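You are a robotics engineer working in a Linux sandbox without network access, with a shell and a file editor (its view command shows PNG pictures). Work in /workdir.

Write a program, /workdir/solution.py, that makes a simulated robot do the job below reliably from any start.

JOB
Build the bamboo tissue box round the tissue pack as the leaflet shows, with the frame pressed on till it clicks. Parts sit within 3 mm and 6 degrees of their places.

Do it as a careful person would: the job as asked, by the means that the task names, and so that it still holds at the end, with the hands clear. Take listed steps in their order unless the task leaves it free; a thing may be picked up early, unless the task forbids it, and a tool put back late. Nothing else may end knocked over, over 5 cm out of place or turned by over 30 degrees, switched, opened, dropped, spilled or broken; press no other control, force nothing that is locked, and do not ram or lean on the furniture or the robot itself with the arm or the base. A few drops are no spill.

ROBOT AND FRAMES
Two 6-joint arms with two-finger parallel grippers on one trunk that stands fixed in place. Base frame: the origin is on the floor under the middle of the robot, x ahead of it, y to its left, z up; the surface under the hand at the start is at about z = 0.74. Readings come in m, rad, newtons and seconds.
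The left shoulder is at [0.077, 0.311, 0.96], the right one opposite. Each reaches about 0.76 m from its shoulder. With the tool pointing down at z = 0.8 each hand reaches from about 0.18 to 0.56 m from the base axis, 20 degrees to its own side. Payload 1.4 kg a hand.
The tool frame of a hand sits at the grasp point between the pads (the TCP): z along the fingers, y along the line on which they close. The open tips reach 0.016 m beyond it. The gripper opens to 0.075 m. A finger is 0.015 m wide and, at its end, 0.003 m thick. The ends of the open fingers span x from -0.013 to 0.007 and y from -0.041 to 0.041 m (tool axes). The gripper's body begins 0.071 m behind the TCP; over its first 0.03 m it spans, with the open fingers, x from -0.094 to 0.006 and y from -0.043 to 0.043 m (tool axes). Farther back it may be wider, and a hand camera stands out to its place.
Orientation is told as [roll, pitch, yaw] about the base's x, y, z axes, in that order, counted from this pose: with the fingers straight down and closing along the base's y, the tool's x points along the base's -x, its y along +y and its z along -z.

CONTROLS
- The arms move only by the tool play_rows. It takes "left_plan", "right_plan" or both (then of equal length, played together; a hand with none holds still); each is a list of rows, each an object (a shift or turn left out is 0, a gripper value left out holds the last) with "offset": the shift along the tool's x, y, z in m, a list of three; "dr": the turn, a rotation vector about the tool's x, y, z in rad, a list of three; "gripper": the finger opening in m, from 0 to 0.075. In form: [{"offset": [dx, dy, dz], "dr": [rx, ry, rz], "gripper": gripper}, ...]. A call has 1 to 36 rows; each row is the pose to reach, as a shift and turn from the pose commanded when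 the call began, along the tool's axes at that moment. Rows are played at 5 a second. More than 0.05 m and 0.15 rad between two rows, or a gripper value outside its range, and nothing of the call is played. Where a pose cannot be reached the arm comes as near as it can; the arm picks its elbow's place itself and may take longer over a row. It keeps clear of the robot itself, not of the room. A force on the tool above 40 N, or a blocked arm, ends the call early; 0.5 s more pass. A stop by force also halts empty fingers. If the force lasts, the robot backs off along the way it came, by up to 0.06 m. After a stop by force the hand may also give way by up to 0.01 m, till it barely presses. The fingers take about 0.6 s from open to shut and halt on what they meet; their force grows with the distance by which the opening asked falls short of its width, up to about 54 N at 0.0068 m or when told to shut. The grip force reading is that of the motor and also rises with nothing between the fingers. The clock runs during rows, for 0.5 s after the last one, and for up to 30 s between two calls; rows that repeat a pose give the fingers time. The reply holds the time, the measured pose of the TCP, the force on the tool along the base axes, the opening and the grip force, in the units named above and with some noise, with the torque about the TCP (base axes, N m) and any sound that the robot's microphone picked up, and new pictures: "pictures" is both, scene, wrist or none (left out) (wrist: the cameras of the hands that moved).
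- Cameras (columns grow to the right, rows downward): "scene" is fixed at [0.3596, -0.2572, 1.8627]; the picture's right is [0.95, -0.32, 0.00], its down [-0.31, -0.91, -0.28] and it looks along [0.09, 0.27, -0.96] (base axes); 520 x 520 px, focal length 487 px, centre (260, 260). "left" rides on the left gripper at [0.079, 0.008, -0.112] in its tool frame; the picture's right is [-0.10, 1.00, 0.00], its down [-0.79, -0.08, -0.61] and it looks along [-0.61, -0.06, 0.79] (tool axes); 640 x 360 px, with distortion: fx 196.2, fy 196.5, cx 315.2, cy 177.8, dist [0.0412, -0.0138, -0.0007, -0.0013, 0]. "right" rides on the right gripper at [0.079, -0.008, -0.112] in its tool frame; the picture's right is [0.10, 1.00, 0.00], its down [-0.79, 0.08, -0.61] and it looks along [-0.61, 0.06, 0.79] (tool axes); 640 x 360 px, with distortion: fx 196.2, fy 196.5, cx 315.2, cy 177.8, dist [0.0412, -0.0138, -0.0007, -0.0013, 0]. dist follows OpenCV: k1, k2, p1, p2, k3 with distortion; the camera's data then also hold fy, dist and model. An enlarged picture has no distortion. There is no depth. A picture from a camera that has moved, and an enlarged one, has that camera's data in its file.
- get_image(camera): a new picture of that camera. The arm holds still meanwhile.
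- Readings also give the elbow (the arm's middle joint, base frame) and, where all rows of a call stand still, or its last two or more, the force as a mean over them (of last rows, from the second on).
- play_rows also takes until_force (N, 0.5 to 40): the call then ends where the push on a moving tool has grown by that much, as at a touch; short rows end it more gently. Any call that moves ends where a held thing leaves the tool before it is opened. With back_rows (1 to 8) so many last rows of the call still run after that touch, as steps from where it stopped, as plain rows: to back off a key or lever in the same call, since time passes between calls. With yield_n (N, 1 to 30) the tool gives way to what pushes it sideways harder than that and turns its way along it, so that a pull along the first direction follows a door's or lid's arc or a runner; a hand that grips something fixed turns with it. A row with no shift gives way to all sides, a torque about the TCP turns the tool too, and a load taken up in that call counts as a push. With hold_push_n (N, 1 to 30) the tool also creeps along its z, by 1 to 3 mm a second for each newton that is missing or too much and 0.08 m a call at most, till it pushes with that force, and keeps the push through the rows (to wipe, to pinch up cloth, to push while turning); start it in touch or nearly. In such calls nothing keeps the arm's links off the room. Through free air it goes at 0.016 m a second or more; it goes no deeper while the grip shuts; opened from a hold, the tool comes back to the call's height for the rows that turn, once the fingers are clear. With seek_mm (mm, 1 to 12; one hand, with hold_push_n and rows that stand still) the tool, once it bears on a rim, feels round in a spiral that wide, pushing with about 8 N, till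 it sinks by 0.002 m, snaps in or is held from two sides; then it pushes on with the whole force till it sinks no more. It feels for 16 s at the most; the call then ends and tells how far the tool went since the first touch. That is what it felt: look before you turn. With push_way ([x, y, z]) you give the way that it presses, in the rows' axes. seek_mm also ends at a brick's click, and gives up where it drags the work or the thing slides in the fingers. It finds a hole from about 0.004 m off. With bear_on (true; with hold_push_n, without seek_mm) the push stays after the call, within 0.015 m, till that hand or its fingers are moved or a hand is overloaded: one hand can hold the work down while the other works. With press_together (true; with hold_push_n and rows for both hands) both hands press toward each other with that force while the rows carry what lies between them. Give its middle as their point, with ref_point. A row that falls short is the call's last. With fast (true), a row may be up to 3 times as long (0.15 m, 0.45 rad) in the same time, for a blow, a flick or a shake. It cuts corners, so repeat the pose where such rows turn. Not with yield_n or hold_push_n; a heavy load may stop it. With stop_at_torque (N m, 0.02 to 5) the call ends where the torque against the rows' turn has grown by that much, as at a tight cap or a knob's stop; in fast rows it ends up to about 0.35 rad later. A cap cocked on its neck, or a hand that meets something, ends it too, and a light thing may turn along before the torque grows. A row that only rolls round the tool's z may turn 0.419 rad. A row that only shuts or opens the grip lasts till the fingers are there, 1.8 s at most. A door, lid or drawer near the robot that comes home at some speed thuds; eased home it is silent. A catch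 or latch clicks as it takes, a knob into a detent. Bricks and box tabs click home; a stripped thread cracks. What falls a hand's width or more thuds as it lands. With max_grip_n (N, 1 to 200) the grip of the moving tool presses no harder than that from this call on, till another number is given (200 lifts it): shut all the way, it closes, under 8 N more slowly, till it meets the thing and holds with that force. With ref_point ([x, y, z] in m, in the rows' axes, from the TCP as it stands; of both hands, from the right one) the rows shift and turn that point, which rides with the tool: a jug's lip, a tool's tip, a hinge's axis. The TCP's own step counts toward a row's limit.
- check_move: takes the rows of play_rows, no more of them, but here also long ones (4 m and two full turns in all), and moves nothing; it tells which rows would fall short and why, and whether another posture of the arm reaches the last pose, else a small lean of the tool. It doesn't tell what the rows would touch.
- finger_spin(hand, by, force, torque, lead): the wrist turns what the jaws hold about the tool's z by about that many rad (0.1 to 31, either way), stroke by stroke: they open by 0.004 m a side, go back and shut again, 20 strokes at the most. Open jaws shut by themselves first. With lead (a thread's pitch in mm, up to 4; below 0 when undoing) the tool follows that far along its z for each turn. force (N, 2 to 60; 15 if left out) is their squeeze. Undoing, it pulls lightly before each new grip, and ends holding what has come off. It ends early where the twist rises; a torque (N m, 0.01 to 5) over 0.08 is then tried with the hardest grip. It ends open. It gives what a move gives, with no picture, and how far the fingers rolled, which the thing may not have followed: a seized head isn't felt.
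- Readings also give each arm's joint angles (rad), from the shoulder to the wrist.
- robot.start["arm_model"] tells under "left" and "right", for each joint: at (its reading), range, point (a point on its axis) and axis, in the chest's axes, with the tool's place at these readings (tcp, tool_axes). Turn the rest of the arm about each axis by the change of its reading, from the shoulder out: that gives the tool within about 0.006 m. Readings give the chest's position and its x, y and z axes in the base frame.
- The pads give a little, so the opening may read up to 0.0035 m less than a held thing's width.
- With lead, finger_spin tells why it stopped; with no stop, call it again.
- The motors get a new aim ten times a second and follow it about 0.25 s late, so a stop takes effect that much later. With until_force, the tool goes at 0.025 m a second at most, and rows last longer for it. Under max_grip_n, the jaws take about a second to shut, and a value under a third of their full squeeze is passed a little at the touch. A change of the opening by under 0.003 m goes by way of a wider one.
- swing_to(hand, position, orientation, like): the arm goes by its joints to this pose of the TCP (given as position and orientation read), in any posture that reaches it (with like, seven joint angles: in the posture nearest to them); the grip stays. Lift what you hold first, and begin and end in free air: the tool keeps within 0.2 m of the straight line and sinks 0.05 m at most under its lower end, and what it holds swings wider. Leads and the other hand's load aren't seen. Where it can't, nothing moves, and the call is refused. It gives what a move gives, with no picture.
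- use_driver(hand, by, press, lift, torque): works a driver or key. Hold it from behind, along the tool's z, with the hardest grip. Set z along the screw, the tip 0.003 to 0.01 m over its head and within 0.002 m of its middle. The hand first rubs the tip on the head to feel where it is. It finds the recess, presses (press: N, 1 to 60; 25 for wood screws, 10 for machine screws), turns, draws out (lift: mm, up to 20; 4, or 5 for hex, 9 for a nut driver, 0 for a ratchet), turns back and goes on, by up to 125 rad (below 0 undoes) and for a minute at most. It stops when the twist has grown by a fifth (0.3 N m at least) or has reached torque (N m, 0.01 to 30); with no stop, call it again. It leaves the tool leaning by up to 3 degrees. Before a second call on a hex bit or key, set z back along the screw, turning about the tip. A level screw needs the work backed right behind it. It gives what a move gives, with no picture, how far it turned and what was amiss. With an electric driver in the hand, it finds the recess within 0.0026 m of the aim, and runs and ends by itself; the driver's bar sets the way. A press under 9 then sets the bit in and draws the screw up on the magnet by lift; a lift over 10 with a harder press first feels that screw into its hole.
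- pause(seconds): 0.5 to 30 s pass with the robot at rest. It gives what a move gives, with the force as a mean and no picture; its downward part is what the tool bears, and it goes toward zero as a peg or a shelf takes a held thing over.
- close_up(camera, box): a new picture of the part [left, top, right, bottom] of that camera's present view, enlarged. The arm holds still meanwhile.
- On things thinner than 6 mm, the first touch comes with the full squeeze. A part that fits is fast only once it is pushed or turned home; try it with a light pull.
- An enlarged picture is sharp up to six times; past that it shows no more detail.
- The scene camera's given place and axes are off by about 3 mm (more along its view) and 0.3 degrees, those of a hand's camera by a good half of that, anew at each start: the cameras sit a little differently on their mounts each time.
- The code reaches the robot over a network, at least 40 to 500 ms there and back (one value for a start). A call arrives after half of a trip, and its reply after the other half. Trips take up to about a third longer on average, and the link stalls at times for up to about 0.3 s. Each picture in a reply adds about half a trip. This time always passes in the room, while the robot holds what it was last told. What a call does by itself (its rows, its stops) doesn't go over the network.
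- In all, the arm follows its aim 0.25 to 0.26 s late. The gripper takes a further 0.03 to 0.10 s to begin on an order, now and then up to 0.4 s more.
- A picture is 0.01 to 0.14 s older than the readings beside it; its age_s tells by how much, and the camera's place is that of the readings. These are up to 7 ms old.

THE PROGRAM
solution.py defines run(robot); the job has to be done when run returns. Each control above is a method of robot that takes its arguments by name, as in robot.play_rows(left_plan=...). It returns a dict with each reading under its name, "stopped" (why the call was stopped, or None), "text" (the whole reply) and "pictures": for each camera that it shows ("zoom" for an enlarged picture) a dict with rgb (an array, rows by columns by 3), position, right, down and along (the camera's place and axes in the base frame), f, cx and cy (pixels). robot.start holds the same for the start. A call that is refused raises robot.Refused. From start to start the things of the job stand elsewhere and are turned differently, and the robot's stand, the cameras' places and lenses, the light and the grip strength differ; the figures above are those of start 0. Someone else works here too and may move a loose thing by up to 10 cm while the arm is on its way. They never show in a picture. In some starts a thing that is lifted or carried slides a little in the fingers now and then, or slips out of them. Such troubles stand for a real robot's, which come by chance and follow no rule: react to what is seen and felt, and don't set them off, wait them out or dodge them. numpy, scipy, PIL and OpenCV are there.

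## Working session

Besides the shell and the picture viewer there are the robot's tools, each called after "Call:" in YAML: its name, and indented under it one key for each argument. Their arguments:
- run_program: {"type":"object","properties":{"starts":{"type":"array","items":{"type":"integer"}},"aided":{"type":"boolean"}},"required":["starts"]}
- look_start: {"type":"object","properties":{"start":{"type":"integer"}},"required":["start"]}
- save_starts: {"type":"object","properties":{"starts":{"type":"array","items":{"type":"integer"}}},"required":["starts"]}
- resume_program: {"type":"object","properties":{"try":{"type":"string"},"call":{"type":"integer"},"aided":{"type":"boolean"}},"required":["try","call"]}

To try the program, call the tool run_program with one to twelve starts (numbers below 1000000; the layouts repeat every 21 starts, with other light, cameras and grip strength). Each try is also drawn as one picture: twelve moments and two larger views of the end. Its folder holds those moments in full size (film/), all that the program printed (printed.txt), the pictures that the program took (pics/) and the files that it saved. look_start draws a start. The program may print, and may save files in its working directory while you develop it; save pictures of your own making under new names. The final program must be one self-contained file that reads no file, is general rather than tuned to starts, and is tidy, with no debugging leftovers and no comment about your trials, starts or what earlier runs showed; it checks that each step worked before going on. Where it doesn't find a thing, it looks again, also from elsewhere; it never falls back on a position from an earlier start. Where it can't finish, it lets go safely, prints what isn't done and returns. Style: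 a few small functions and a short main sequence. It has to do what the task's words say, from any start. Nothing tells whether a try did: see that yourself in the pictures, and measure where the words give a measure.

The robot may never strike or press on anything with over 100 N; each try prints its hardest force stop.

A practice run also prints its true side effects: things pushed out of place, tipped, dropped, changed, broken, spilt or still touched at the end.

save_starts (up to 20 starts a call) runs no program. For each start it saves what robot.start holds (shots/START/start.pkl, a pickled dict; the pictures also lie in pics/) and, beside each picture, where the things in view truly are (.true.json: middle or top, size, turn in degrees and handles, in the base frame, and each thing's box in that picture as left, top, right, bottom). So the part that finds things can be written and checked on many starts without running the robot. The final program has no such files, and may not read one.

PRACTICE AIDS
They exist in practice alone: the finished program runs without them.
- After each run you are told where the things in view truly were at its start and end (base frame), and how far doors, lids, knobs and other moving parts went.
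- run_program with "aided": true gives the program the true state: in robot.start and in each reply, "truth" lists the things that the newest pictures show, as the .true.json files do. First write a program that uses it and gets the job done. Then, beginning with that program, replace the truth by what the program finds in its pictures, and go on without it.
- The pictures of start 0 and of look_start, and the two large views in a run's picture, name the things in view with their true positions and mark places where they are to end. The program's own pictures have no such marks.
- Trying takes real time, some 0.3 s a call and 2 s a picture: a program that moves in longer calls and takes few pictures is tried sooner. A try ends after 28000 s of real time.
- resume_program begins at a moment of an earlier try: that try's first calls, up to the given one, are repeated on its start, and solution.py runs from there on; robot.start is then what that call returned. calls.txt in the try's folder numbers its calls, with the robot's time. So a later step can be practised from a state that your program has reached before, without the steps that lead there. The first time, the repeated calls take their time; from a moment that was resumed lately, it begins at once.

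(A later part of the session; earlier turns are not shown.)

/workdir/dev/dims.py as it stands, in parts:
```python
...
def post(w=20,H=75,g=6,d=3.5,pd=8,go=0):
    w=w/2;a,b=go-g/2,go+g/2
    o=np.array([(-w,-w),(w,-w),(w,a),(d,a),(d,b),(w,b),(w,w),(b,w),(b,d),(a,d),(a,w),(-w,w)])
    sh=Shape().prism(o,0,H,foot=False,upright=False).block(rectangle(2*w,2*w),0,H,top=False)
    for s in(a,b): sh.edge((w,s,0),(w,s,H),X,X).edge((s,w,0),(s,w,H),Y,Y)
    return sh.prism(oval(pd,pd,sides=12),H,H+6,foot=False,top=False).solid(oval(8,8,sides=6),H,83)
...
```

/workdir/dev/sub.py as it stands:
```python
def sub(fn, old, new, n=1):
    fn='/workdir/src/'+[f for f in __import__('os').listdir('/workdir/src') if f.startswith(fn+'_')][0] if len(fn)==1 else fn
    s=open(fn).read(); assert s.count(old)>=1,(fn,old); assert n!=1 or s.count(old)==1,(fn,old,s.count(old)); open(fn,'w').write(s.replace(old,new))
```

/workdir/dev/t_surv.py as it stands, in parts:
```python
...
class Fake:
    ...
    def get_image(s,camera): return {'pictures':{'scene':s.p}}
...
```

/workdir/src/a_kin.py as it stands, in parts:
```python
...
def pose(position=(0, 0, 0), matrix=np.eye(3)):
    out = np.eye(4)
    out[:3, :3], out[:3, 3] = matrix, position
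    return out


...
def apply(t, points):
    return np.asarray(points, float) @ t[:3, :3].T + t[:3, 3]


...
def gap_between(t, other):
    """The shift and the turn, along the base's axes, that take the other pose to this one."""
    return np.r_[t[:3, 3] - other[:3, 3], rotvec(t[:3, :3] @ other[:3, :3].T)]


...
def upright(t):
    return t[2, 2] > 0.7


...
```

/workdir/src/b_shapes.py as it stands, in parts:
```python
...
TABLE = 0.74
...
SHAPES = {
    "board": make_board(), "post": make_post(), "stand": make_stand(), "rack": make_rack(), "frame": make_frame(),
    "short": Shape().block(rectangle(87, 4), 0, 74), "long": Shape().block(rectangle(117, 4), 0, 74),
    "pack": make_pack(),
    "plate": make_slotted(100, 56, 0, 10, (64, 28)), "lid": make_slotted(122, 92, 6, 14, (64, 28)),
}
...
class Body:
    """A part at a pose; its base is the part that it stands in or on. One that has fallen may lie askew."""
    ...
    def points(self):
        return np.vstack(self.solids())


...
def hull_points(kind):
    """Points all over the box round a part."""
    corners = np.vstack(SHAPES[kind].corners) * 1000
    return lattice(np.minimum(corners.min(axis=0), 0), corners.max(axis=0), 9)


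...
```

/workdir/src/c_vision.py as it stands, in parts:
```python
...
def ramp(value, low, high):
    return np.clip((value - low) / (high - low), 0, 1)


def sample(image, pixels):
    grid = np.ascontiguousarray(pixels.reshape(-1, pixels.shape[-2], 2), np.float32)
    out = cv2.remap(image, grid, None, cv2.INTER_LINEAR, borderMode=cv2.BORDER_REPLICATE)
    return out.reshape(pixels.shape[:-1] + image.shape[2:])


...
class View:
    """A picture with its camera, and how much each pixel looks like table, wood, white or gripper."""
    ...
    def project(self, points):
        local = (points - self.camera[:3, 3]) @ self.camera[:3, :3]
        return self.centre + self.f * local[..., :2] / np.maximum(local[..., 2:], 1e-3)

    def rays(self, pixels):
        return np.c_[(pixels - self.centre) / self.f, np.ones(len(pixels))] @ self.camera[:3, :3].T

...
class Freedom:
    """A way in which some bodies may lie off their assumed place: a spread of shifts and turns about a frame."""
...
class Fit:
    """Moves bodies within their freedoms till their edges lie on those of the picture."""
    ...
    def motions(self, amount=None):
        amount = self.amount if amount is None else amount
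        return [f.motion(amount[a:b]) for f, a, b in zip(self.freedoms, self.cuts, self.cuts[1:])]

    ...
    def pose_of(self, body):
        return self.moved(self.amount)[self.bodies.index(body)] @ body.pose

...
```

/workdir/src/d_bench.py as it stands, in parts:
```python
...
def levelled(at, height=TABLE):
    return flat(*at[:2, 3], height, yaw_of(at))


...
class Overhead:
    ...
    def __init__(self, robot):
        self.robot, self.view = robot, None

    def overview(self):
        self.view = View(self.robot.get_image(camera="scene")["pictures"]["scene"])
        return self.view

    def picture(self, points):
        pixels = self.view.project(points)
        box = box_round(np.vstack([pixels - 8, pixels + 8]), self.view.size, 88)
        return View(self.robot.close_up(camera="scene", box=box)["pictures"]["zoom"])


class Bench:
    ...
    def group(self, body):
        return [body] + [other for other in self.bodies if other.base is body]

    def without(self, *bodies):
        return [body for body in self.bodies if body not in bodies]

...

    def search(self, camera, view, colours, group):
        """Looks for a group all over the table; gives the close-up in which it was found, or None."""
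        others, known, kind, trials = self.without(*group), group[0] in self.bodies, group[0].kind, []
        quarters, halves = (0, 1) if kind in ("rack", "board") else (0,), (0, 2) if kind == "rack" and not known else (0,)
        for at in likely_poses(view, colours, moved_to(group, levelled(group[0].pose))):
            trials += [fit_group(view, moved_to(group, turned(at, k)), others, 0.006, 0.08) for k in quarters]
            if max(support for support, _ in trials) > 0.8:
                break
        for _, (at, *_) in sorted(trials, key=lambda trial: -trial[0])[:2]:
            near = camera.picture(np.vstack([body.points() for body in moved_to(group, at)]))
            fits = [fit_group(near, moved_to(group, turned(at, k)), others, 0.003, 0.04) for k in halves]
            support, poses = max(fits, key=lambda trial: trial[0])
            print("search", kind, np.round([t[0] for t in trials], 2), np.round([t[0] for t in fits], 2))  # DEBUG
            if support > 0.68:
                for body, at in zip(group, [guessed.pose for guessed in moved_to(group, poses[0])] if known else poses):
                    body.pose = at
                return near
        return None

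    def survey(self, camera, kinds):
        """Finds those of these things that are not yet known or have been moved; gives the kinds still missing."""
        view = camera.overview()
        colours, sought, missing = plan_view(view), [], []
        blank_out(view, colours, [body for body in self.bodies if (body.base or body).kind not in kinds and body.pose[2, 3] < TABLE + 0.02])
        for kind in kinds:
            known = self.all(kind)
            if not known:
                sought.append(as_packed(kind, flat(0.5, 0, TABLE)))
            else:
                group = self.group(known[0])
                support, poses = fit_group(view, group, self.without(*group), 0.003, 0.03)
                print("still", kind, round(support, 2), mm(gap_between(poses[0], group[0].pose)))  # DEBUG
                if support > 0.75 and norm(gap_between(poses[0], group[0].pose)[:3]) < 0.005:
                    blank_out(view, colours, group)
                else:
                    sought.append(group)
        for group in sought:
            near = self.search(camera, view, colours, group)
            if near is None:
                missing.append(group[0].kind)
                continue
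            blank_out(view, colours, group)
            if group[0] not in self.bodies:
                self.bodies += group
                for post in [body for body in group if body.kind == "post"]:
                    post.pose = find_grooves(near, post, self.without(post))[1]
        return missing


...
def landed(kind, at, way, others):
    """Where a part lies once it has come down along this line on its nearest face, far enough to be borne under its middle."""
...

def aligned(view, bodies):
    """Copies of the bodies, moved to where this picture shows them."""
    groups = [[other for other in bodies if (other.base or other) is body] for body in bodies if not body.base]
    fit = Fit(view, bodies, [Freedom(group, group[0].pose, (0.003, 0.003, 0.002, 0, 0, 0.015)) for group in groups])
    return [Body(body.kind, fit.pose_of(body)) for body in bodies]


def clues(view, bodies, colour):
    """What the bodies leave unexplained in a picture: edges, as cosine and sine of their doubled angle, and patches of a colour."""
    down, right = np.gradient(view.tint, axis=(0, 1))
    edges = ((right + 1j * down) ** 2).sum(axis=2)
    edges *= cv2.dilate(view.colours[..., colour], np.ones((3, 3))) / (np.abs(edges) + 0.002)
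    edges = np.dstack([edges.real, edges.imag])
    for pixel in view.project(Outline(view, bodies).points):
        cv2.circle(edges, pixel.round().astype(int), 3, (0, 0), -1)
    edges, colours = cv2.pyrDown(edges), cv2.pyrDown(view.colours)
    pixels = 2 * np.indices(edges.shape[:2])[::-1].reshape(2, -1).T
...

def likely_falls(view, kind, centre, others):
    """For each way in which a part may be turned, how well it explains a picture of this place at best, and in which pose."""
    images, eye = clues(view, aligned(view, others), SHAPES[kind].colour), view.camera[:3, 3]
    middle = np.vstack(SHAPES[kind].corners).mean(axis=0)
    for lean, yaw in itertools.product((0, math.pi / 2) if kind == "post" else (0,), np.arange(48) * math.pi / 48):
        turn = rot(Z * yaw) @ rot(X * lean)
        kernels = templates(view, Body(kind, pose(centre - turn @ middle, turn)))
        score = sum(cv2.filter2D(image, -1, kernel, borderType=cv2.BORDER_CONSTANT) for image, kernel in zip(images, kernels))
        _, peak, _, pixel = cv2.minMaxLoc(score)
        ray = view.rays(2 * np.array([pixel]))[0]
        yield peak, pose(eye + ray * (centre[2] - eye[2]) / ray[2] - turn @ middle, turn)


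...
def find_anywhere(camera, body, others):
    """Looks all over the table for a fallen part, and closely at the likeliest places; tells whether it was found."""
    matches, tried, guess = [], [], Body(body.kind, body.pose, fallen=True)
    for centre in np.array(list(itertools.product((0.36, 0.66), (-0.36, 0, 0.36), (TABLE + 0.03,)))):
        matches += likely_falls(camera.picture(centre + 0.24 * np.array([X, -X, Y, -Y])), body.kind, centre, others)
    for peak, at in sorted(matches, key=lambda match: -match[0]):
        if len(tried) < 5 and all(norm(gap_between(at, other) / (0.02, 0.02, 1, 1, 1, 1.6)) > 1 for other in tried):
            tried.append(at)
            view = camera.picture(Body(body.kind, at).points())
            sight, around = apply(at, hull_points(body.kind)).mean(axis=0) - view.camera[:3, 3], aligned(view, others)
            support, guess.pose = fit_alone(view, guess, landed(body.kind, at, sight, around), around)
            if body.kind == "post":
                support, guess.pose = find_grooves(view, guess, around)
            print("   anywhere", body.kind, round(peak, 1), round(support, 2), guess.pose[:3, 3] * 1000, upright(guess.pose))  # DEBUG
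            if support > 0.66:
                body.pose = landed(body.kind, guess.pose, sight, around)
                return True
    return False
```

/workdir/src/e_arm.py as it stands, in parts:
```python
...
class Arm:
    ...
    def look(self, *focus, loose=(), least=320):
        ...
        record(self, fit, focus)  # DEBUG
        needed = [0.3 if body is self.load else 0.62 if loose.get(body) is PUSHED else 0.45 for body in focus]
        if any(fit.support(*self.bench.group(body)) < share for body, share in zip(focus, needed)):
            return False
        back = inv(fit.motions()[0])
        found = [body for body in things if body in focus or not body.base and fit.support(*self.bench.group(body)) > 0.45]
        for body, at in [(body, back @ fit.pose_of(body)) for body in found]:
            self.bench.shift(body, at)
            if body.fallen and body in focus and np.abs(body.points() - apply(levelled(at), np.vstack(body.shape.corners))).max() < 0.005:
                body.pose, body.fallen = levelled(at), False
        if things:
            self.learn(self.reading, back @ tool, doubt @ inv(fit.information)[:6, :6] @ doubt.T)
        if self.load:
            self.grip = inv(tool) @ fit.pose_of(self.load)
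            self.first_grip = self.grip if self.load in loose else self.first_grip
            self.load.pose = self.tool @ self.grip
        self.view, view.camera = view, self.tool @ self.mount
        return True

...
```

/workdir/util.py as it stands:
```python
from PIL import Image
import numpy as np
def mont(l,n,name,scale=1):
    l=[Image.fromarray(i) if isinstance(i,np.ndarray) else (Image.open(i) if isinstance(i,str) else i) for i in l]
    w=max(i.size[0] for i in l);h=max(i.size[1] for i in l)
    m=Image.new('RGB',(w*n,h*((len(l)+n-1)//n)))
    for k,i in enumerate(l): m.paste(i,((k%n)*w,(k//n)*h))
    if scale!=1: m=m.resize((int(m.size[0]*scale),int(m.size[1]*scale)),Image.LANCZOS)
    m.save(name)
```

```bash
cd /workdir; cat src/g_steps.py
```

```text
# ---------------------------------------------------------------- handling one part

SQUEEZE = {"pack": 20}
SETTLED = (0.002, 0.002, 0.002, 0.02, 0.02, 0.04)

# For each seat, in mm: its depth, how far a try pushes past its rim, how near to its bottom a part may be let go,
# and the play along and across the part.
Seat = namedtuple("Seat", "depth probe home along across")
FREE = 9
SEATS = {"pack": Seat(6, 7, 3, FREE, 1.5), "post": Seat(10, 7, 5, 1.1, 1.1), "plate": Seat(0, 2, 5, FREE, FREE),
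         "short": Seat(75, 5.5, 8, 2, 0.6), "long": Seat(75, 5.5, 8, 2, 0.6), "frame": Seat(8, 5, 7, 1.5, 1.5),
         "lid": Seat(6, 6, 3, 2, 2)}


def entry_height(kind, base):
    """How far above its place a part is clear of all that guides it."""
    return 0.0 if base is None else 0.014 if base.kind == "rack" else SEATS[kind].depth / 1000


def unguided(kind):
    """Whether nothing but the aim sets a part along, and across, its seat."""
    return np.array([SEATS[kind].along, SEATS[kind].across]) == FREE


def above(arm, tool, height):
    raised = arm.within_reach(shifted(tool, Z * height), 0.01)
    if raised is None:
        raise Trouble("no room above")
    return raised


def must_see(arm, *bodies, **options):
    if not arm.look(*bodies, **options):
        raise Trouble(f"the {bodies[0].kind} is not where it was")


def check_grooves(arm, post):
    found = find_grooves(arm.view, post, arm.bench.without(post) + gripper(arm.tool, arm.gap))[1]
    if norm(gap_between(found, post.pose)[3:]) > 1:
        post.pose = found
        raise Trouble("the post faces another way")


def hover(arm, body, hold, gap):
    """Brings the hand over a pose on a part, looking at it from high up and again from near."""
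    for least in (400, 320):
        way, others = arm.way_up(body.pose @ hold, arm.cargo()), Relief(arm.bench.without(arm.load, *arm.bench.group(body)))
        if way is None or arm.room(way[0]) < 0 or not arm.fits(way[0], gap, others):
            raise Trouble(f"the {body.kind} has been moved")
        if least == 400:
            arm.travel(way[-1], gap=None if arm.load else gap)
            must_see(arm, body.base or body, least=least)
        else:
            arm.follow(way[:1:-1] or way[-1:], pace=0.02, rest=1)
            arm.note_lag()
            must_see(arm, body, least=least)
    if body.kind == "post":
        check_grooves(arm, body)


def descend(arm, body, hold):
    """Lowers the fingers round a part; if one of them lands on it, they try again a little to either side."""
    for aside in (0, 0.001, -0.001, 0.002, -0.002):
        goal = body.pose @ hold @ pose(Y * aside)
        arm.steer(above(arm, goal, 0.011 if aside else 0.024))
        arm.feel(goal, 12)
        miss = gap_between(arm.tool, goal)
        print("   at", mm(miss), body.kind, aside)  # DEBUG
        if miss[2] < 0.0032:
            return
        arm.steer(above(arm, goal, miss[2] + 0.006))
        if miss[2] > 0.009:
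            break
    raise Trouble(f"the fingers met something above the {body.kind}")


def grip(arm, body, grasp):
    hover(arm, body, grasp.tool, grasp.gap)
    descend(arm, body, grasp.tool)
    arm.set_gap(0.0, max_grip_n=SQUEEZE.get(body.kind, 200))
    if not arm.closed_on(grasp):
        arm.set_gap(grasp.gap)
        raise Trouble(f"the fingers did not close on the {body.kind}")
    arm.grasp = grasp


def pick(body, move):
    arm, lift = move.arm, 0.022 if body.fallen else entry_height(body.kind, body.base) + 0.008
    grip(arm, body, move.grasp)
    miss = gap_between(inv(arm.tool) @ body.pose @ move.grasp.tool, np.eye(4)) * (1, 0, 1, 0, 1, 0)
    arm.grip = arm.first_grip = nudged(np.eye(4), miss) @ inv(move.grasp.tool)
    arm.load, body.base, body.fallen = body, None, False
    arm.line(shifted(arm.true(arm.command), Z * lift), pace=0.005)
    arm.look(body)


def release(arm):
    arm.load = None
    arm.set_gap(arm.grasp.gap)
    arm.line(above(arm, arm.tool, 0.03), pace=0.01)


def set_down(arm, place):
    body = arm.load
    arm.travel(above(arm, place @ inv(arm.grip), 0.015))
    arm.look(body)
    arm.feel(shifted(place, -Z * 0.002) @ inv(arm.grip), 8)
    if body.points()[:, 2].min() > TABLE + 0.005 + 0.006 * (body.kind == "lid"):
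        raise Trouble(f"something lies under the {body.kind}")
    release(arm)
    body.pose, body.fallen = landed(body.kind, body.pose, Z, []), body.kind in HOLDERS
    if not body.fallen:
        must_see(arm, body, loose={body: PUSHED / 4})


class Search:
    """Guesses at how far a seat lies off the aim (along, across, turned), weighed by the tries that missed it."""

    def __init__(self, kind):
        half, seat = np.vstack(SHAPES[kind].corners).max(axis=0), SEATS[kind]
        rows = [(1000 / seat.along * np.array([1, 0, s * half[1]]), 1000 / seat.across * np.array([0, 1, s * half[0]])) for s in (-1, 1)]
        self.play = np.vstack(rows)
        self.guesses = np.random.default_rng(0).standard_t(3, (800, 3)) * (0.0005, 0.0005, 0.005)
        self.guesses[0], self.weights = 0, np.ones(800)

    def fits(self, offset):
        return np.abs((self.guesses - offset) @ self.play.T).max(axis=1) < 1

    def best(self):
        if (self.weights == 1).all():
            return np.zeros(3)
        return max(self.guesses, key=lambda guess: self.weights @ self.fits(guess) - norm(guess[:2]) * 1000)

    def missed(self, offset):
        self.weights *= np.where(self.fits(offset), 0.15, 0.99)


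def lower_in(arm, base, place):
    """Tries about a seat till the part in hand sinks into it."""
    body, search, trim = arm.load, Search(arm.load.kind), np.zeros(3)
    entry = entry_height(body.kind, base)
    foot = np.vstack(body.shape.corners) * (1, 1, 0)

    def goal(height, offset=(0, 0, 0)):
        return base.pose @ place @ flat(offset[0], offset[1], height, offset[2]) @ inv(arm.grip)

    def miss():
        return gap_between(inv(base.pose @ place) @ body.pose, np.eye(4))[[0, 1, 5]]

    def sinks(height, offset, **options):
        arm.steer(goal(height, offset), **options)
        top = apply(inv(base.pose @ place) @ body.pose, foot)[:, 2].max()
        print("   down", round(height * 1000), "top", round(top * 1000, 1), "off", mm(np.r_[offset[:2], 0, 0, 0, offset[2]])[[0, 1, 5]], mm(gap_between(inv(base.pose @ place) @ body.pose, np.eye(4))), arm.force)  # DEBUG
        return top < max(height + 0.003, SEATS[body.kind].home / 1000)

    arm.travel(above(arm, goal(entry), 0.025))
    must_see(arm, base, body)
    for attempt in range(12):
        arm.steer(goal(entry + 0.005))
        arm.note_lag()
        if attempt % 3 == 0:
            must_see(arm, base, body)
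        offset = search.best() + trim
        arm.steer(goal(entry + 0.002, offset))
        tried = miss()
        print("   tried", mm(np.r_[tried[:2], 0, 0, 0, tried[2]])[[0, 1, 5]], "grip", mm(gap_between(arm.grip, inv(arm.grasp.tool))))  # DEBUG
        if sinks(entry - SEATS[body.kind].probe / 1000, offset) and sinks(-0.002, offset, until_force=15):
            off = miss()[:2] * unguided(body.kind)
            if norm(off) < 0.001 + 0.0001 * attempt:
                return
            trim[:2] -= 0.7 * off
        else:
            search.missed(tried)
        arm.steer(goal(entry + 0.005, offset))
        if arm.adrift:
            arm.settle(arm.command)
    raise Trouble(f"the {body.kind} does not go in")


def in_place(body, at):
    miss, leeway = gap_between(body.pose, at), 0.002 if unguided(body.kind).any() else 0.003
    return norm(miss[:2]) < leeway and abs(miss[2]) < min(SEATS[body.kind].home, 5) / 1000 and norm(miss[3:]) < 0.06


def sits_well(arm, body, place):
    """Looks at a part that has been let go, if need be from farther up too."""
    base = body.base
    for rise in (0, 0.03):
        if rise:
            arm.line(above(arm, arm.tool, rise), pace=0.01)
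        body.pose = base.pose @ place
        seen = arm.look(base, body, loose={body: SETTLED})
        print("SEATED", body.kind, seen, mm(gap_between(inv(base.pose) @ body.pose, place)))  # DEBUG
        if seen and in_place(body, base.pose @ place):
            body.pose = base.pose @ place
            return True
    return False


def seat(arm, at, base):
    body, place = arm.load, inv(base.pose) @ at
    lower_in(arm, base, place)
    release(arm)
    body.base = base
    if not sits_well(arm, body, place) and body.kind != "frame":
        body.pose, body.base, body.fallen = levelled(body.pose, max(body.pose[2, 3], TABLE + place[2, 3])), None, True
        raise Trouble(f"the {body.kind} does not sit in its place")


def drag(body, pull):
    arm, hold = pull.arm, inv(body.pose) @ pull.tool
    hover(arm, body, hold, 0.0)
    descend(arm, body, hold)
    start = shifted(body.pose @ hold, -Z * 0.005)
    arm.steer(start)
    arm.feel(shifted(start, pull.stroke), 20)
    arm.line(above(arm, arm.tool, 0.03), pace=0.01)
    body.pose = shifted(body.pose, pull.stroke * (1 - 0.012 / norm(pull.stroke)))
    must_see(arm, body, loose={body: PUSHED}, least=480)


def tow(holder, move):
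    arm, shift = move.arm, move.place[:3, 3] - holder.pose[:3, 3]
    grip(arm, holder, move.grasp)
    start = arm.tool
    arm.feel(shifted(holder.pose @ move.grasp.tool, shift), 18)
    arm.bench.shift(holder, shifted(holder.pose, gap_between(arm.tool, start)[:3] * (1, 1, 0)))
    release(arm)
    must_see(arm, holder, loose={holder: PUSHED / 4}, least=400)


def let_go(arm):
    """Lowers what the hand holds till it rests on something, and opens."""
    body = arm.load
    arm.feel(shifted(arm.tool, Z * (TABLE - body.points()[:, 2].min())), 8)
    release(arm)
    arm.bench.drop(body)


def press(arm, body, hold):
    """Presses on a part with shut fingertips; the soft arm turns the depth of the command into force."""
    hover(arm, body, hold, 0.0)
    arm.steer(shifted(body.pose @ hold, Z * 0.004))
    arm.steer(shifted(body.pose @ hold, -Z * 0.015), pace=0.002, rest=2)
    arm.line(above(arm, body.pose @ hold, 0.02))
```

```bash
cd /workdir; cat src/h_build.py src/z_run.py dev/dbg.py dev/e15.py dev/rec.sh
```

```text
# ---------------------------------------------------------------- the leaflet's steps

# For each kind of part, in the leaflet's order: its places on the board, each with the poses that fill it.
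PLACES = {
    "pack": [[flat(0, 0, 0.016, k * math.pi) for k in (0, 1)]],
    "post": [[flat(x / 1000, y / 1000, 0.016, k * math.pi / 2)] for k, (x, y) in enumerate(CORNERS)],
    "plate": [[flat(0, 0, 0.066, k * math.pi) for k in (0, 1)]],
    "short": [[flat(x, 0, 0.016, k * math.pi / 2) for k in (1, 3)] for x in (-0.064, 0.064)],
    "long": [[flat(0, y, 0.016, k * math.pi) for k in (0, 1)] for y in (-0.049, 0.049)],
    "frame": [[flat(0, 0, 0.091, k * math.pi) for k in (0, 1)]],
    "lid": [[flat(0, 0, 0.097, k * math.pi) for k in (0, 1)]],
}
RAILS = ((0, 0.0495), (0, -0.0495), (0.0645, 0), (-0.0645, 0))
LOOKOUTS = ((0.4, 0.2, -0.4), (0.4, 0.36, 0.3), (0.36, 0.05, -0.8))


class Builder:
    def __init__(self, robot):
        self.robot, self.bench, self.overhead = robot, Bench(), Overhead(robot)
        self.arms = [Arm(robot, self.bench, hand) for hand in SIDE]
        self.planner = Planner(self.bench, self.arms)
        self.homes = {}

    @property
    def board(self):
        return self.bench.all("board")[0]

    @property
    def loads(self):
        return [arm.load for arm in self.arms if arm.load]

    def use(self, arm):
        for other in self.arms:
            if other is not arm and not other.parked:
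                other.park()
        return arm

    def cameras(self):
        """The cameras in the order in which they are tried, each once the arms are placed for it."""
        for place in ("back", "aside"):
            for arm in self.arms:
                arm.park(place)
            yield self.overhead
        for arm, (x, y, yaw) in itertools.product([arm for arm in self.arms if not arm.load], LOOKOUTS):
            self.calibrate(arm)
            side = SIDE[arm.hand]
            self.use(arm).travel(arm.within_reach(tool_at((x, y * side, 0.99), yaw * side, 0.75)))
            yield arm

    def find_fallen(self, body):
        """Looks for a fallen part where it is thought to be, in the seats that it may have dropped into, then anywhere."""
        others, quarters = self.bench.without(body), range(4 if body.kind == "post" else 1)
        seats = [turned(at, k) for at in self.open_places(body.kind) for k in quarters]
        guesses = ([body.pose], seats, self.planner.spots(body) if body.kind in HOLDERS else [])
        return any(find_at(self.overhead, body, poses, others) for poses in guesses if poses) or find_anywhere(self.overhead, body, others)

    def take_stock(self):
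        fallen = [body for body in self.bench.bodies if body.fallen]
        missing = [kind for kind in LOOSE if not any(body.base or body in self.loads + fallen for body in self.bench.all(kind))]
        for camera in self.cameras():
            missing = self.bench.survey(camera, missing)
            if camera is self.overhead:
                fallen = [body for body in fallen if not self.find_fallen(body)]
                missing += [body.kind for body in fallen if body.kind in LOOSE]
                fallen = [body for body in fallen if body.kind not in LOOSE]
            print("SURVEY missing", missing, [body.kind for body in fallen])  # DEBUG
            if not missing and not (fallen and camera is self.overhead):
                return
        unknown = [kind for kind in missing if not self.bench.all(kind)]
        if unknown:
            raise Trouble("not found: " + ", ".join(unknown))

    def calibrate(self, arm):
        if len(arm.shots) < 3:
            self.use(arm).calibrate()

    def find_kit(self):
        if not self.bench.bodies:
            self.take_stock()
        for arm in self.arms:
            self.calibrate(arm)

    def put_aside(self, move):
        body = self.use(move.arm).load
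        if body.kind in HOLDERS and upright(move.place):
            seat(move.arm, move.place, self.bench.all(HOLDERS[body.kind])[0])
        else:
            set_down(move.arm, move.place)

    def take(self, body, move):
        if self.use(move.arm).load is not body:
            pick(body, move)

    def draw_near(self, body):
        """Drags a part that is out of reach, or tows its holder."""
        if body.kind in HOLDERS and not body.base:
            raise Trouble(f"the fallen {body.kind} cannot be grasped")
        move = self.planner.tow(body.base, self.planner.nearer(body)) if body.base else self.planner.pull(body)
        if move is None:
            raise Trouble(f"the {body.kind} is out of reach")
        self.use(move.arm)
        if body.base:
            print("TOW", move.arm.hand, mm(gap_between(move.place, body.base.pose)))  # DEBUG
            self.homes.setdefault(body.base, body.base.pose)
            tow(body.base, move)
        else:
            print("PULL", move.arm.hand, move.stroke * 1000, round(math.acos(min(1, -move.tool[2, 2])), 2))  # DEBUG
            drag(body, move)

    def rake(self, arm, body):
        """Draws a part nearer with the post that an arm holds; tells whether that has brought it near enough."""
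        pull = self.planner.pull(body, arm)
        print("RAKE", body.kind, pull and (pull.stroke * 1000, round(math.acos(min(1, -pull.tool[2, 2])), 2)))  # DEBUG
        if pull:
            drag(body, pull)
        return pull and not self.planner.remote(body)

    def stand_up(self, body):
        move = self.planner.stand_up(body) if body.kind == "post" else None
        if move is None:
            raise Trouble(f"the {body.kind} has fallen over and cannot be set up")
        print("STANDUP", move.arm.hand, round(float(move.cost), 2), upright(move.place), round(float((body.pose @ move.grasp.tool)[2, 2]), 2))  # DEBUG
        self.take(body, move)
        self.put_aside(move)

    def fetch(self, body, places):
        """Gets a part into a hand, held so that it can go to one of the places."""
        for _ in range(12):
            if not upright(body.pose):
                self.stand_up(body)
                continue
            takes = self.planner.holds(body)
            move = self.planner.carry(body, places(), takes)
            if move and body in self.loads:
                return move
            staged = None if move and move.cost < EASY else self.planner.stage(body, places(), 0.5 * move.cost if move else 2 * EASY, takes)
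            print("PLAN", body.kind, *[m and (m.arm.hand, round(float(m.cost), 2), m.grasp.tool[:3, 3] * 1000, round(math.acos(min(1, -m.grasp.tool[2, 2])), 2)) for m in (move, staged)])  # DEBUG
            if staged or move:
                self.take(body, staged or move)
                if staged:
                    self.put_aside(staged)
            elif takes and takes[0].cost < EASY:
                break
            else:
                self.draw_near(body)
        raise Trouble(f"no grasp brings the {body.kind} to its place")

    def clear_site(self):
        self.planner.choose_site()
        for body in self.bench.all("pack", "plate", "frame", "lid"):
            if body in self.loads or body.fallen and body.pose[2, 3] > TABLE + 0.005 or self.planner.on_site(body):
                places = [self.planner.site @ at for at in PLACES[body.kind][0]]
                move = self.planner.stage(body, places, EASY, self.planner.holds(body))
                if move is None:
                    raise Trouble(f"no spot is free for the {body.kind}")
                print("CLEAR", body.kind, move.place[:2, 3])  # DEBUG
                self.take(body, move)
                self.put_aside(move)

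    def lay_board(self):
        if self.board not in self.loads:
            self.clear_site()
        self.put_aside(self.fetch(self.board, lambda: [turned(self.planner.site, k) for k in (0, 2)]))

    def open_places(self, kind):
        filled = [inv(self.board.pose) @ body.pose for body in self.bench.all(kind) if body.base is self.board]
        return [self.board.pose @ at for place in PLACES.get(kind, ()) for at in place
                if all(norm(at[:3, 3] - other[:3, 3]) > 0.02 for other in filled)]

    def ease(self, body):
        move = self.planner.carry(body, self.open_places(body.kind), self.planner.holds(body))
        return -math.inf if body in self.loads or not body.base else move.cost if move else math.inf

    def fell_home(self, body):
        """Whether a fallen part has dropped into one of its places, as seen from near."""
        at = min(self.open_places(body.kind), key=lambda at: norm(gap_between(body.pose, at) / SETTLED))
        takes, place = self.planner.holds(body), inv(self.board.pose) @ at
        if takes and norm(gap_between(body.pose, at) / SETTLED) < 8:
            hover(self.use(takes[0].arm), body, takes[0].grasp.tool, takes[0].grasp.gap)
            print("HOME?", body.kind, mm(gap_between(body.pose, self.board.pose @ place)))  # DEBUG
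            if in_place(body, self.board.pose @ place):
                body.pose, body.base, body.fallen = self.board.pose @ place, self.board, False
        return body.base is self.board

    def fit(self, kind):
        """Fits all parts of a kind, the easiest first."""
        remote = [body for body in self.bench.all("plate", "frame", "lid") if kind == "post" and self.planner.remote(body)]
        while self.open_places(kind):
            print("=====", kind)  # DEBUG
            body = min((body for body in self.bench.all(kind) if body.base is not self.board), key=self.ease)
            if body.fallen and self.fell_home(body):
                continue
            move = self.fetch(body, lambda: self.open_places(kind))
            remote = [part for part in remote if not self.rake(self.use(move.arm), part)]
            move.arm.heard = ""
            seat(self.use(move.arm), move.place, self.board)

    def click_frame(self):
        """Presses on the frame's rails in turn unless it has been heard to click."""
        frame = self.bench.all("frame")[0]
        place = min(PLACES["frame"][0], key=lambda at: norm(gap_between(self.board.pose @ at, frame.pose)))
        for x, y in RAILS + ((None, None),):
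            if any(sound in arm.heard for arm in self.arms for sound in ("snap", "click")):
                break
            if x is None:
                print("The frame has been pressed all round, but no click was heard.")
                break
            holds = [on_tips(np.array([x, y, 0.012]), tool_at((0, 0, 0), k * math.pi / 2)) for k in range(4)]
            arm, hold = max(itertools.product(self.arms, holds), key=lambda pair: pair[0].room(frame.pose @ pair[1]))
            print("PRESS", x, y)  # DEBUG
            press(self.use(arm), frame, hold)
        frame.pose = self.board.pose @ place

    def put_back_holders(self):
        for holder, home in self.homes.items():
            shift = home[:3, 3] - holder.pose[:3, 3]
            if norm(shift) > 0.02:
                move = self.planner.tow(holder, (shift * share for share in (1, 0.9, 0.8, 0.7, 0.6)))
                if move is None:
                    raise Trouble(f"the {holder.kind} cannot be pushed back")
                print("TOW back", move.arm.hand, mm(gap_between(move.place, holder.pose)))  # DEBUG
                self.use(move.arm)
                tow(holder, move)

    def attempt(self, step, *arguments):
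        """Does a step; after trouble it takes stock and tries again."""
        troubles = []
        while len(troubles) < 7 and not any(troubles.count(trouble) > 3 for trouble in troubles):
            try:
                if troubles:
                    self.take_stock()
                return step(*arguments)
            except (Trouble, self.robot.Refused) as trouble:
                print("TROUBLE", trouble)  # DEBUG
                troubles.append(str(trouble))
        raise Trouble(troubles[-1])

    def withdraw(self):
        """Puts down what is still in a hand and takes both hands clear."""
        for body in self.loads:
            takes = self.planner.holds(body)
            move = next(filter(None, (self.planner.carry(body, [spot], takes) for spot in self.planner.spots(body))), None)
            if move:
                self.put_aside(move)
            else:
                let_go(takes[0].arm)
        self.use(None)


def run(robot):
    builder = Builder(robot)
    steps = {"find the kit": (builder.find_kit,), "lay the floor board": (builder.lay_board,),
             "set the tissue pack": (builder.fit, "pack"), "plug in the posts": (builder.fit, "post"),
             "lay the press plate": (builder.fit, "plate"), "slide in the short panels": (builder.fit, "short"),
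             "slide in the long panels": (builder.fit, "long"), "set the frame": (builder.fit, "frame"),
             "press the frame home": (builder.click_frame,), "set the lid": (builder.fit, "lid")}
    try:
        for name in list(steps):
            builder.attempt(*steps[name])
            del steps[name]
    except Trouble as trouble:
        print(f"Stopped, as {trouble}. Not done: {', '.join(steps)}.")
    for step in (builder.withdraw, builder.put_back_holders, builder.withdraw):
        try:
            builder.attempt(step)
        except Trouble as trouble:
            print(f"Not tidied up, as {trouble}.")

import pickle, time, builtins, traceback
from PIL import Image
np.set_printoptions(precision=2,suppress=True,linewidth=200)
OUT=open('out.txt','w'); NLOOK=[0]; DUMP=True; T0=time.time()
def print(*a): builtins.print(*a,file=OUT,flush=True)
def drawfit(fit,s=1.5):
    im=cv2.resize(fit.view.rgb,None,fx=s,fy=s,interpolation=cv2.INTER_CUBIC)
    if len(fit.rest)==0: return im
    for p in fit.pixels(fit.amount*0): cv2.circle(im,tuple(((p+.5)*s-.5).round().astype(int)),0,(255,255,0),-1)
    for p,f in zip(fit.pixels(fit.amount),fit.found):
        cv2.circle(im,tuple((((p+.5)*s-.5)*16).round().astype(int)),14,(0,0,255) if f>.5 else (255,0,0),-1,cv2.LINE_AA,4)
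    return im
def mm(t): return np.r_[t[:3]*1000,np.degrees(t[3:])].round(1)
def record(arm,fit,focus):
    NLOOK[0]+=1; Image.fromarray(drawfit(fit)).save(f'look{NLOOK[0]:03d}.jpg',quality=88)
    if DUMP: pickle.dump(dict(rgb=fit.view.rgb,f=fit.view.f,centre=fit.view.centre,camera=fit.view.camera,bodies=[(b.kind,fit.pose_of(b),b is arm.load,b.base.kind if b.base else None) for b in fit.bodies],gap=arm.gap,tool=arm.tool,hand=arm.hand),open(f'look{NLOOK[0]:03d}.pkl','wb'))
    T=arm.tool; back=inv(fit.motions()[0])
    s=f'  look{NLOOK[0]:03d} {arm.hand[0]} tool {mm(gap_between(back@T,T))}'
    for b in focus: s+=f' | {b.kind} {fit.support(b):.2f}/{fit.seen(b):.0f} {mm(gap_between((np.eye(4) if b is arm.load else back)@fit.pose_of(b),b.pose))}'
    if arm.load and getattr(arm.robot,'truth',None):
        c=[t for t in arm.robot.truth if KIND.get(t['name'])==arm.load.kind]
        if c:
            pts=np.vstack(arm.load.shape.corners); mid=(pts.min(0)*(arm.load.kind=='post')+pts.max(0))/2*Z
            t=min(c,key=lambda t:norm(np.array(t['centre'])-arm.load.pose[:3,3]-mid))
            s+=f" || inhand true {(apply(inv(back@T),np.array(t['centre']))*1000).round(1)} est {(apply(inv(T)@fit.pose_of(arm.load),mid)*1000).round(1)} tilt {t['tilt']}"
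    print(s)
KIND={'floor board':'board','grooved post':'post','short panel':'short','long panel':'long','tissue pack':'pack','press plate':'plate','slotted lid':'lid','box frame':'frame','post stand':'stand','panel rack':'rack'}
class Rec:
    def __init__(s, robot): s.r=robot; s.start=robot.start; s.Refused=robot.Refused; s.n=0; s.truth=None
    def __getattr__(s, name):
        def f(**k):
            s.n+=1; r=getattr(s.r,name)(**k)
            if 'truth' in r: s.truth=r['truth']
            if name=='get_image': Image.fromarray(r['pictures']['scene']['rgb']).save(f'scene{s.n}.png') if 'scene' in r['pictures'] else 0; pickle.dump(r['pictures'],open(f'scene{s.n}.pkl','wb'))
            if name=='get_image' and s.truth and s.n>30: print('TRUTH',' '.join(f"{KIND[t['name']]}{np.array(t['centre'])*1000//1}y{t['yaw']}t{t['tilt']}".replace('.','') for t in s.truth if t['name'] in KIND))
            if name=='pause' and 'heard' in r['text']: print(r['text'])
            if name in('play_rows','swing_to'):
                h=k.get('hand') or ('left' if 'left_plan' in k else 'right')
                ex=[l for l in r['text'].split('\n') if not l.startswith(('left_','right_','time','chest','left joints','right joints'))]
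                print(f"    #{s.n} t{r['time']} {name[:5]} {h[0]} n{len(k.get(h+'_plan',[]))}",{a:b for a,b in k.items() if a not in('left_plan','right_plan','hand','position','orientation')} or '',r[h+'_position'],'F',r[h+'_force'],'gap',r[h+'_finger_gap'],r[h+'_gripper_force'],ex or '')
            return r
        return f
_run=run
def run(robot):
    try: _run(Rec(robot))
    except BaseException: print(traceback.format_exc()); builtins.print(traceback.format_exc()[-600:])
    print('real',round(time.time()-T0),'cpu',round(time.process_time()))
def run(robot):
    i=layout(robot); print('layout',i); b=Builder(robot)
    S,E='start','end'
    if i in (3,4,11,13,14,6,18):
        DROPS.extend([('post',S),('post',E),('post',S if i%2 else E),('frame',E),('lid',E)])
        kinds=('pack','post','frame','click','lid')
    else:
        DROPS.extend([('board',S if i%2 else E),('pack',E),('post',S),('plate',E),('short',S if i%2 else E),('long',E if i%2 else S),('frame',S if i%2 else E)])
        kinds=('pack','post','plate','short','long','frame','click')
    for step in [(b.find_kit,),(b.lay_board,)]+[(b.click_frame,) if k=='click' else (b.fit,k) for k in kinds]+[(b.withdraw,)]:
        try: b.attempt(*step)
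        except Trouble as e:
            print('Stopped',step[1:],e); builtins.print('Stopped',step[1:],e)
            if step[1:] not in (('short',),('long',)): b.withdraw(); return
            while DROPS and DROPS[0][0]==step[1]: DROPS.pop(0)
            b.withdraw()
            for x in b.bench.all(step[1]):
                if not x.base: b.bench.bodies.remove(x)
#!/bin/bash
# recovery log of a run dir: from DROP on
python3 - $1/out.txt <<'PY'
import sys,re
out='';prev=''
for l in open(sys.argv[1]):
    l=re.sub(r' +',' ',l.strip())
    if l.startswith('====='): l='\n'+l[6:]+':'
    elif l.startswith('find_at'): v=eval(l[l.index('['):]); l=f'at{max(v)}'
    elif l.startswith('#'):
        m=re.search(r"heard: [a-z ]*",l); l=m[0] if m else ('STOP' if 'stopped in' in l else '')
    elif l.startswith('look'): prev=l[:7]; l=''
    elif l.startswith('SEATED'): l='S'+('' if 'True' in l else 'x')+l[l.index('['):]
    elif l.startswith('TROUBLE'): l=f'«{prev[4:]} {l[12:]}»'
    elif not re.match('DROP|anywhere|HOME|STANDUP|Stopped|PULL|TOW|Trace|PRESS|SHIFTED|CLEAR|RAKE|Not tid|.*Error',l): l=''
    if l: out+=l+' '
print(out)
PY
```

```bash
cd /workdir; cp -r src /tmp/src_bak7; cat dev/t_fallen.py; cat dev/layouts.py | head -60 | cut -c1-220; cat dev/lib.py; ls runs | tail -30; ls runs/025_start25 | head -50
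```

```text
exec(open('dev/lib.py').read())
class Cam:
    def __init__(s,d): s.d=d
    def picture(s,pts):
        d=s.d; c=d['centre']+.5
        v=View(dict(rgb=d['rgb'],f=d['f'],cx=c[0],cy=c[1]),d['camera']); z=d['f']/487
        px=v.project(pts); lo,hi=px.min(0)-8*z,px.max(0)+8*z; ext=max((hi-lo).max(),88*z); lo=(lo+hi-ext)/2; k=520/ext
        M=np.array([[k,0,-k*lo[0]+(k-1)/2],[0,k,-k*lo[1]+(k-1)/2]])
        src=cv2.GaussianBlur(d['rgb'],(0,0),.4/k) if k<1 else d['rgb']
        rgb=cv2.warpAffine(src,M,(520,520),flags=cv2.INTER_CUBIC,borderMode=cv2.BORDER_CONSTANT,borderValue=tuple(table_colour(d['rgb'])))
        cc=(c-lo)*k; s.view=View(dict(rgb=rgb,f=d['f']*k,cx=cc[0],cy=cc[1]),d['camera']); return s.view
tiles=[]; KINDS=os.environ.get('K','post short long').split()
for run_ in sys.argv[2:]:
    extra=[]
    for f in sorted(glob.glob(f'runs/024_start{run_}/drop_*.pkl')):
        d=pickle.load(open(f,'rb')); kind=f.split('_')[-2]; b=Bench(); b.bodies=[Body(k,p) for k,p,_ in d['bodies']]
        if kind not in KINDS: continue
        for x,(_,_,base) in zip(b.bodies,d['bodies']): x.base=b.all(base)[0] if base else None
        b.bodies+=extra
        c=Cam(d); v=View(dict(rgb=d['rgb'],f=d['f'],cx=d['centre'][0]+.5,cy=d['centre'][1]+.5),d['camera'])
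        body=Body(kind,flat(.9,.5,TABLE+.016)); body.fallen=True; b.bodies.append(body); t=time.time()
        B=Builder.__new__(Builder); B.bench=b; B.planner=Planner(b,[]); others=b.without(body)
        seats=B.open_places(kind) if f.endswith('end.pkl') else B.planner.spots(body)
        ok=find_at(c,body,seats,others) or find_anywhere(c,body,others); extra.append(body) if ok else 0
        m=apply(body.pose,[0,0,.0365]); tr=min((x for x in d['truth'] if KIND.get(x['name'])==kind),key=lambda x:norm(np.array(x['centre'])-m))
        print('#',len(tiles),f[14:-4],ok,'err',((m-tr['centre'])*1000).round(0),'tilt',round(math.degrees(math.acos(min(1,body.pose[2,2])))),tr['tilt'],f'{time.time()-t:.0f}s',flush=True)
        if not ok: c.view=v
        fit=Fit(c.view,b.bodies,[Freedom([body],body.pose,np.array([1e-5]*6))]); im=c.view.rgb.copy()
        for p,o in zip(fit.pixels(fit.amount),fit.outline.owner):
            if fit.bodies[o] is body and ok: cv2.circle(im,p.round().astype(int),2,(0,0,255),-1)
        tiles.append(cv2.resize(im,(300,300),interpolation=cv2.INTER_AREA))
tiles+=[tiles[0]*0]*(-len(tiles)%4)
Image.fromarray(np.vstack([np.hstack(tiles[i:i+4]) for i in range(0,len(tiles),4)])).save(sys.argv[1],quality=85)

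BOARDS={0: (0.537, 0.045), 1: (0.604, -0.033), 2: (0.474, -0.057), 3: (0.401, 0.035), 4: (0.432, 0.122), 5: (0.478, 0.133), 6: (0.368, -0.034), 7: (0.396, 0.004), 8: (0.734, 0.1), 9: (0.519, 0.055), 10: (0.36, 0.062), 11
def layout(robot):
    c=[t for t in robot.start['truth'] if t['name']=='floor board'][0]['centre']
    return min(BOARDS,key=lambda i:norm(np.array(BOARDS[i])-c[:2]))
DROPS=[]
_travel=Arm.travel
def let_fall(self,top):
    _travel(self,top)
    load,self.load=self.load,None
    self.set_gap(min(0.075,self.grasp.width+0.004)); self.robot.pause(seconds=0.5); self.set_gap(0.0)
    return load
def travel(self,goal,gap=None):
    if self.load and DROPS and DROPS[0][0]==self.load.kind and (DROPS[0][1]=='start' or norm(goal[:2,3]-(0.3,0))<0.13):
        kind,where=DROPS.pop(0); cargo=self.cargo(); print('DROP',kind,where)
        a,b=self.way_up(self.true(self.command),cargo)[-1],self.way_up(goal,cargo)[-1]
        load=let_fall(self,a if where=='start' else b)
        if where=='start': 
            way=between(a,b,0.02); _travel(self,way[min(5,len(way)-1)])
        self.load=load; load.pose=self.tool@self.grip; self.check_hold()
    _travel(self,goal,gap)
Arm.travel=travel
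import sys,json,pickle,glob,time,os
sys.path[:0]=['/workdir']
from util import *
for _f in sorted(glob.glob('/workdir/src/[a-y]_*.py')): exec(compile(open(_f).read(),_f,'exec'))
np.set_printoptions(precision=3,suppress=True,linewidth=170)
def loadpic(p):
    c=json.load(open(p.replace('.png','.json'))); c={k:(np.array(v) if isinstance(v,list) else v) for k,v in c.items()}
    c['rgb']=np.array(Image.open(p).convert('RGB'))
    if 'dist' in c:
        K=np.array([[c['f'],0,c['cx']-.5],[0,c['fy'],c['cy']-.5],[0,0,1]]);K2=K.copy();K2[1,1]=c['f']
        c['rgb']=cv2.undistort(c['rgb'],K,c['dist'],None,K2)
    return c
def draw(fit,s=2,prior=False):
    im=cv2.resize(fit.view.rgb,None,fx=s,fy=s,interpolation=cv2.INTER_CUBIC)
    if len(fit.rest)==0: return im
    if prior:
        for p in fit.pixels(fit.amount*0): cv2.circle(im,tuple(((p+.5)*s-.5).round().astype(int)),1,(255,255,0),-1)
    for p,f in zip(fit.pixels(fit.amount),fit.found):
        cv2.circle(im,tuple((((p+.5)*s-.5)*16).round().astype(int)),14,(0,0,255) if f>.5 else (255,0,0),-1,cv2.LINE_AA,4)
    return im
KIND={'floor board':'board','grooved post':'post','short panel':'short','long panel':'long','tissue pack':'pack','press plate':'plate','slotted lid':'lid','box frame':'frame','post stand':'stand','panel rack':'rack'}
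def truebodies(th,postyaw=0):
    o=[]
    for t in th:
        if t['name'] not in KIND: continue
        k=KIND[t['name']]; z=t['foot_top_z'][0]+(.01 if k=='post' else 0)
        o.append(Body(k,flat(*t['centre'][:2],z,math.radians(t['yaw']+(postyaw if k=='post' else 0)))))
    return o
def truth(i): return json.load(open(f'/workdir/shots/{i}/pics/000_scene.true.json'))['things']
023_start44
023_start46
023_start57
023_start70
023_start71
023_start75
024_start25
024_start26
024_start31
024_start32
024_start34
024_start35
024_start39
024_start40
024_start45
024_start48
024_start51
024_start54
025_start25
025_start26
025_start30
025_start31
025_start32
025_start33
025_start34
025_start35
025_start39
025_start40
025_start45
025_start48
calls.txt
film
film.png
look001.jpg
look001.pkl
look002.jpg
look002.pkl
look003.jpg
look003.pkl
look004.jpg
look004.pkl
look005.jpg
look005.pkl
look006.jpg
look006.pkl
look007.jpg
look007.pkl
look008.jpg
look008.pkl
look009.jpg
look009.pkl
look010.jpg
look010.pkl
look011.jpg
look011.pkl
look012.jpg
look012.pkl
look013.jpg
look013.pkl
look014.jpg
look014.pkl
look015.jpg
look015.pkl
look016.jpg
look016.pkl
look017.jpg
look017.pkl
look018.jpg
look018.pkl
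look019.jpg
look019.pkl
look020.jpg
look020.pkl
look021.jpg
look021.pkl
look022.jpg
look022.pkl
look023.jpg
look023.pkl
look024.jpg
```

```bash
cd /workdir; cat > /tmp/ed.py <<'EOF'
exec(open('dev/sub.py').read())
# 1: change mask
sub('d', '''        self.robot, self.view = robot, None

    def overview(self):
        self.view = View(self.robot.get_image(camera="scene")["pictures"]["scene"])
        return self.view
''', '''        self.robot, self.view, self.first = robot, None, None

    def overview(self):
        self.view = View(self.robot.get_image(camera="scene")["pictures"]["scene"])
        self.first = self.first or self.view
        return self.view

    def changes(self, view):
        """For each pixel of a close-up, whether anything has changed about there since the first picture."""
        change = cv2.dilate(ramp(norm(self.view.tint - self.first.tint, axis=2), 0.12, 0.25), np.ones((5, 5)))
        pixels = np.indices(view.size[::-1])[::-1].reshape(2, -1).T
        return sample(change, self.view.project(view.camera[:3, 3] + view.rays(pixels)).reshape(*view.size[::-1], 2))
''')
sub('d', '''def aligned(view, bodies):
    """Copies of the bodies, moved to where this picture shows them."""
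    groups = [[other for other in bodies if (other.base or other) is body] for body in bodies if not body.base]
    fit = Fit(view, bodies, [Freedom(group, group[0].pose, (0.003, 0.003, 0.002, 0, 0, 0.015)) for group in groups])
    return [Body(body.kind, fit.pose_of(body)) for body in bodies]


def clues(view, bodies, colour):
    """What the bodies leave unexplained in a picture: edges, as cosine and sine of their doubled angle, and patches of a colour."""
    down, right = np.gradient(view.tint, axis=(0, 1))
    edges = ((right + 1j * down) ** 2).sum(axis=2)
    edges *= cv2.dilate(view.colours[..., colour], np.ones((3, 3))) / (np.abs(edges) + 0.002)
''', '''def aligned(view, bodies):
    """Corrects a picture's camera by the bodies in it; gives copies of them, moved to where it shows them."""
    groups = [[body] + [other for other in bodies if other.base is body] for body in bodies if not body.base]
    freedoms = [Freedom(group, group[0].pose, (0.0015, 0.0015, 0, 0, 0, 0.015)) for group in groups]
    fit = Fit(view, bodies, [Freedom(bodies, np.eye(4), (0.005, 0.005, 0.008, 0, 0, 0))] + freedoms)
    back = inv(fit.motions()[0])
    view.camera = back @ view.camera
    return [Body(body.kind, back @ fit.pose_of(body)) for body in bodies]


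def clues(view, changes, bodies, colour):
    """What is new in a picture and not due to the bodies: edges, as cosine and sine of their doubled angle, and patches of a colour."""
    down, right = np.gradient(view.tint, axis=(0, 1))
    edges = ((right + 1j * down) ** 2).sum(axis=2)
    edges *= changes * cv2.dilate(view.colours[..., colour], np.ones((3, 3))) / (np.abs(edges) + 0.002)
''')
sub('d', '''def likely_falls(view, kind, centre, others):
    """For each way in which a part may be turned, how well it explains a picture of this place at best, and in which pose."""
    images, eye = clues(view, aligned(view, others), SHAPES[kind].colour), view.camera[:3, 3]
    middle = np.vstack(SHAPES[kind].corners).mean(axis=0)
''', '''def likely_falls(camera, kind, centre, others):
    """For each way in which a part may be turned, how well it explains a picture of this place at best, and in which pose."""
    view = camera.picture(centre + 0.24 * np.array([X, -X, Y, -Y]))
    images = clues(view, camera.changes(view), aligned(view, others), SHAPES[kind].colour)
    eye, middle = view.camera[:3, 3], np.vstack(SHAPES[kind].corners).mean(axis=0)
''')
sub('d', '''        matches += likely_falls(camera.picture(centre + 0.24 * np.array([X, -X, Y, -Y])), body.kind, centre, others)
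    for peak, at in''', '''        matches += likely_falls(camera, body.kind, centre, others)
    for peak, at in''')
sub('d', '''            sight, around = apply(at, hull_points(body.kind)).mean(axis=0) - view.camera[:3, 3], aligned(view, others)
''', '''            around = aligned(view, others)
            sight = apply(at, hull_points(body.kind)).mean(axis=0) - view.camera[:3, 3]
''')
# 6
sub('d', '''if support > 0.75 and norm(gap_between(poses[0]''', '''if support > (0.75 if len(group) == 1 else 0.6) and norm(gap_between(poses[0]''')
# 3
sub('g', '''    if norm(gap_between(found, post.pose)[3:]) > 1:
''', '''    axis = 0 if upright(post.pose) else 2
    if found[:3, axis] @ post.pose[:3, axis] < 0.5:
''')
# 5
sub('e', '''            if body.fallen and body in focus and np.abs(body.points() - apply(levelled(at), np.vstack(body.shape.corners))).max() < 0.005:
                body.pose, body.fallen = levelled(at), False
''', '''            if body.fallen and body in focus:
                self.bench.rest(body, body.points().mean(axis=0) - view.camera[:3, 3])
''')
sub('d', '''    def search(self, camera''', '''    def rest(self, body, sight):
        """Moves a fallen part along the line of sight to where it would rest, if it was seen about there."""
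        at = landed(body.kind, body.pose, sight, self.without(body))
        if np.abs(Body(body.kind, at).points() - body.points()).max() < 0.0045:
            body.pose, body.fallen = at, at[2, 3] > TABLE + 0.001 or not upright(at)

    def search(self, camera''')
EOF
python3 /tmp/ed.py; grep -n "def fit" -A14 src/h_build.py
```

```text
187:    def fit(self, kind):
188-        """Fits all parts of a kind, the easiest first."""
189-        remote = [body for body in self.bench.all("plate", "frame", "lid") if kind == "post" and self.planner.remote(body)]
190-        while self.open_places(kind):
191-            print("=====", kind)  # DEBUG
192-            body = min((body for body in self.bench.all(kind) if body.base is not self.board), key=self.ease)
193-            if body.fallen and self.fell_home(body):
194-                continue
195-            move = self.fetch(body, lambda: self.open_places(kind))
196-            remote = [part for part in remote if not self.rake(self.use(move.arm), part)]
197-            move.arm.heard = ""
198-            seat(self.use(move.arm), move.place, self.board)
199-
200-    def click_frame(self):
201-        """Presses on the frame's rails in turn unless it has been heard to click."""
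```

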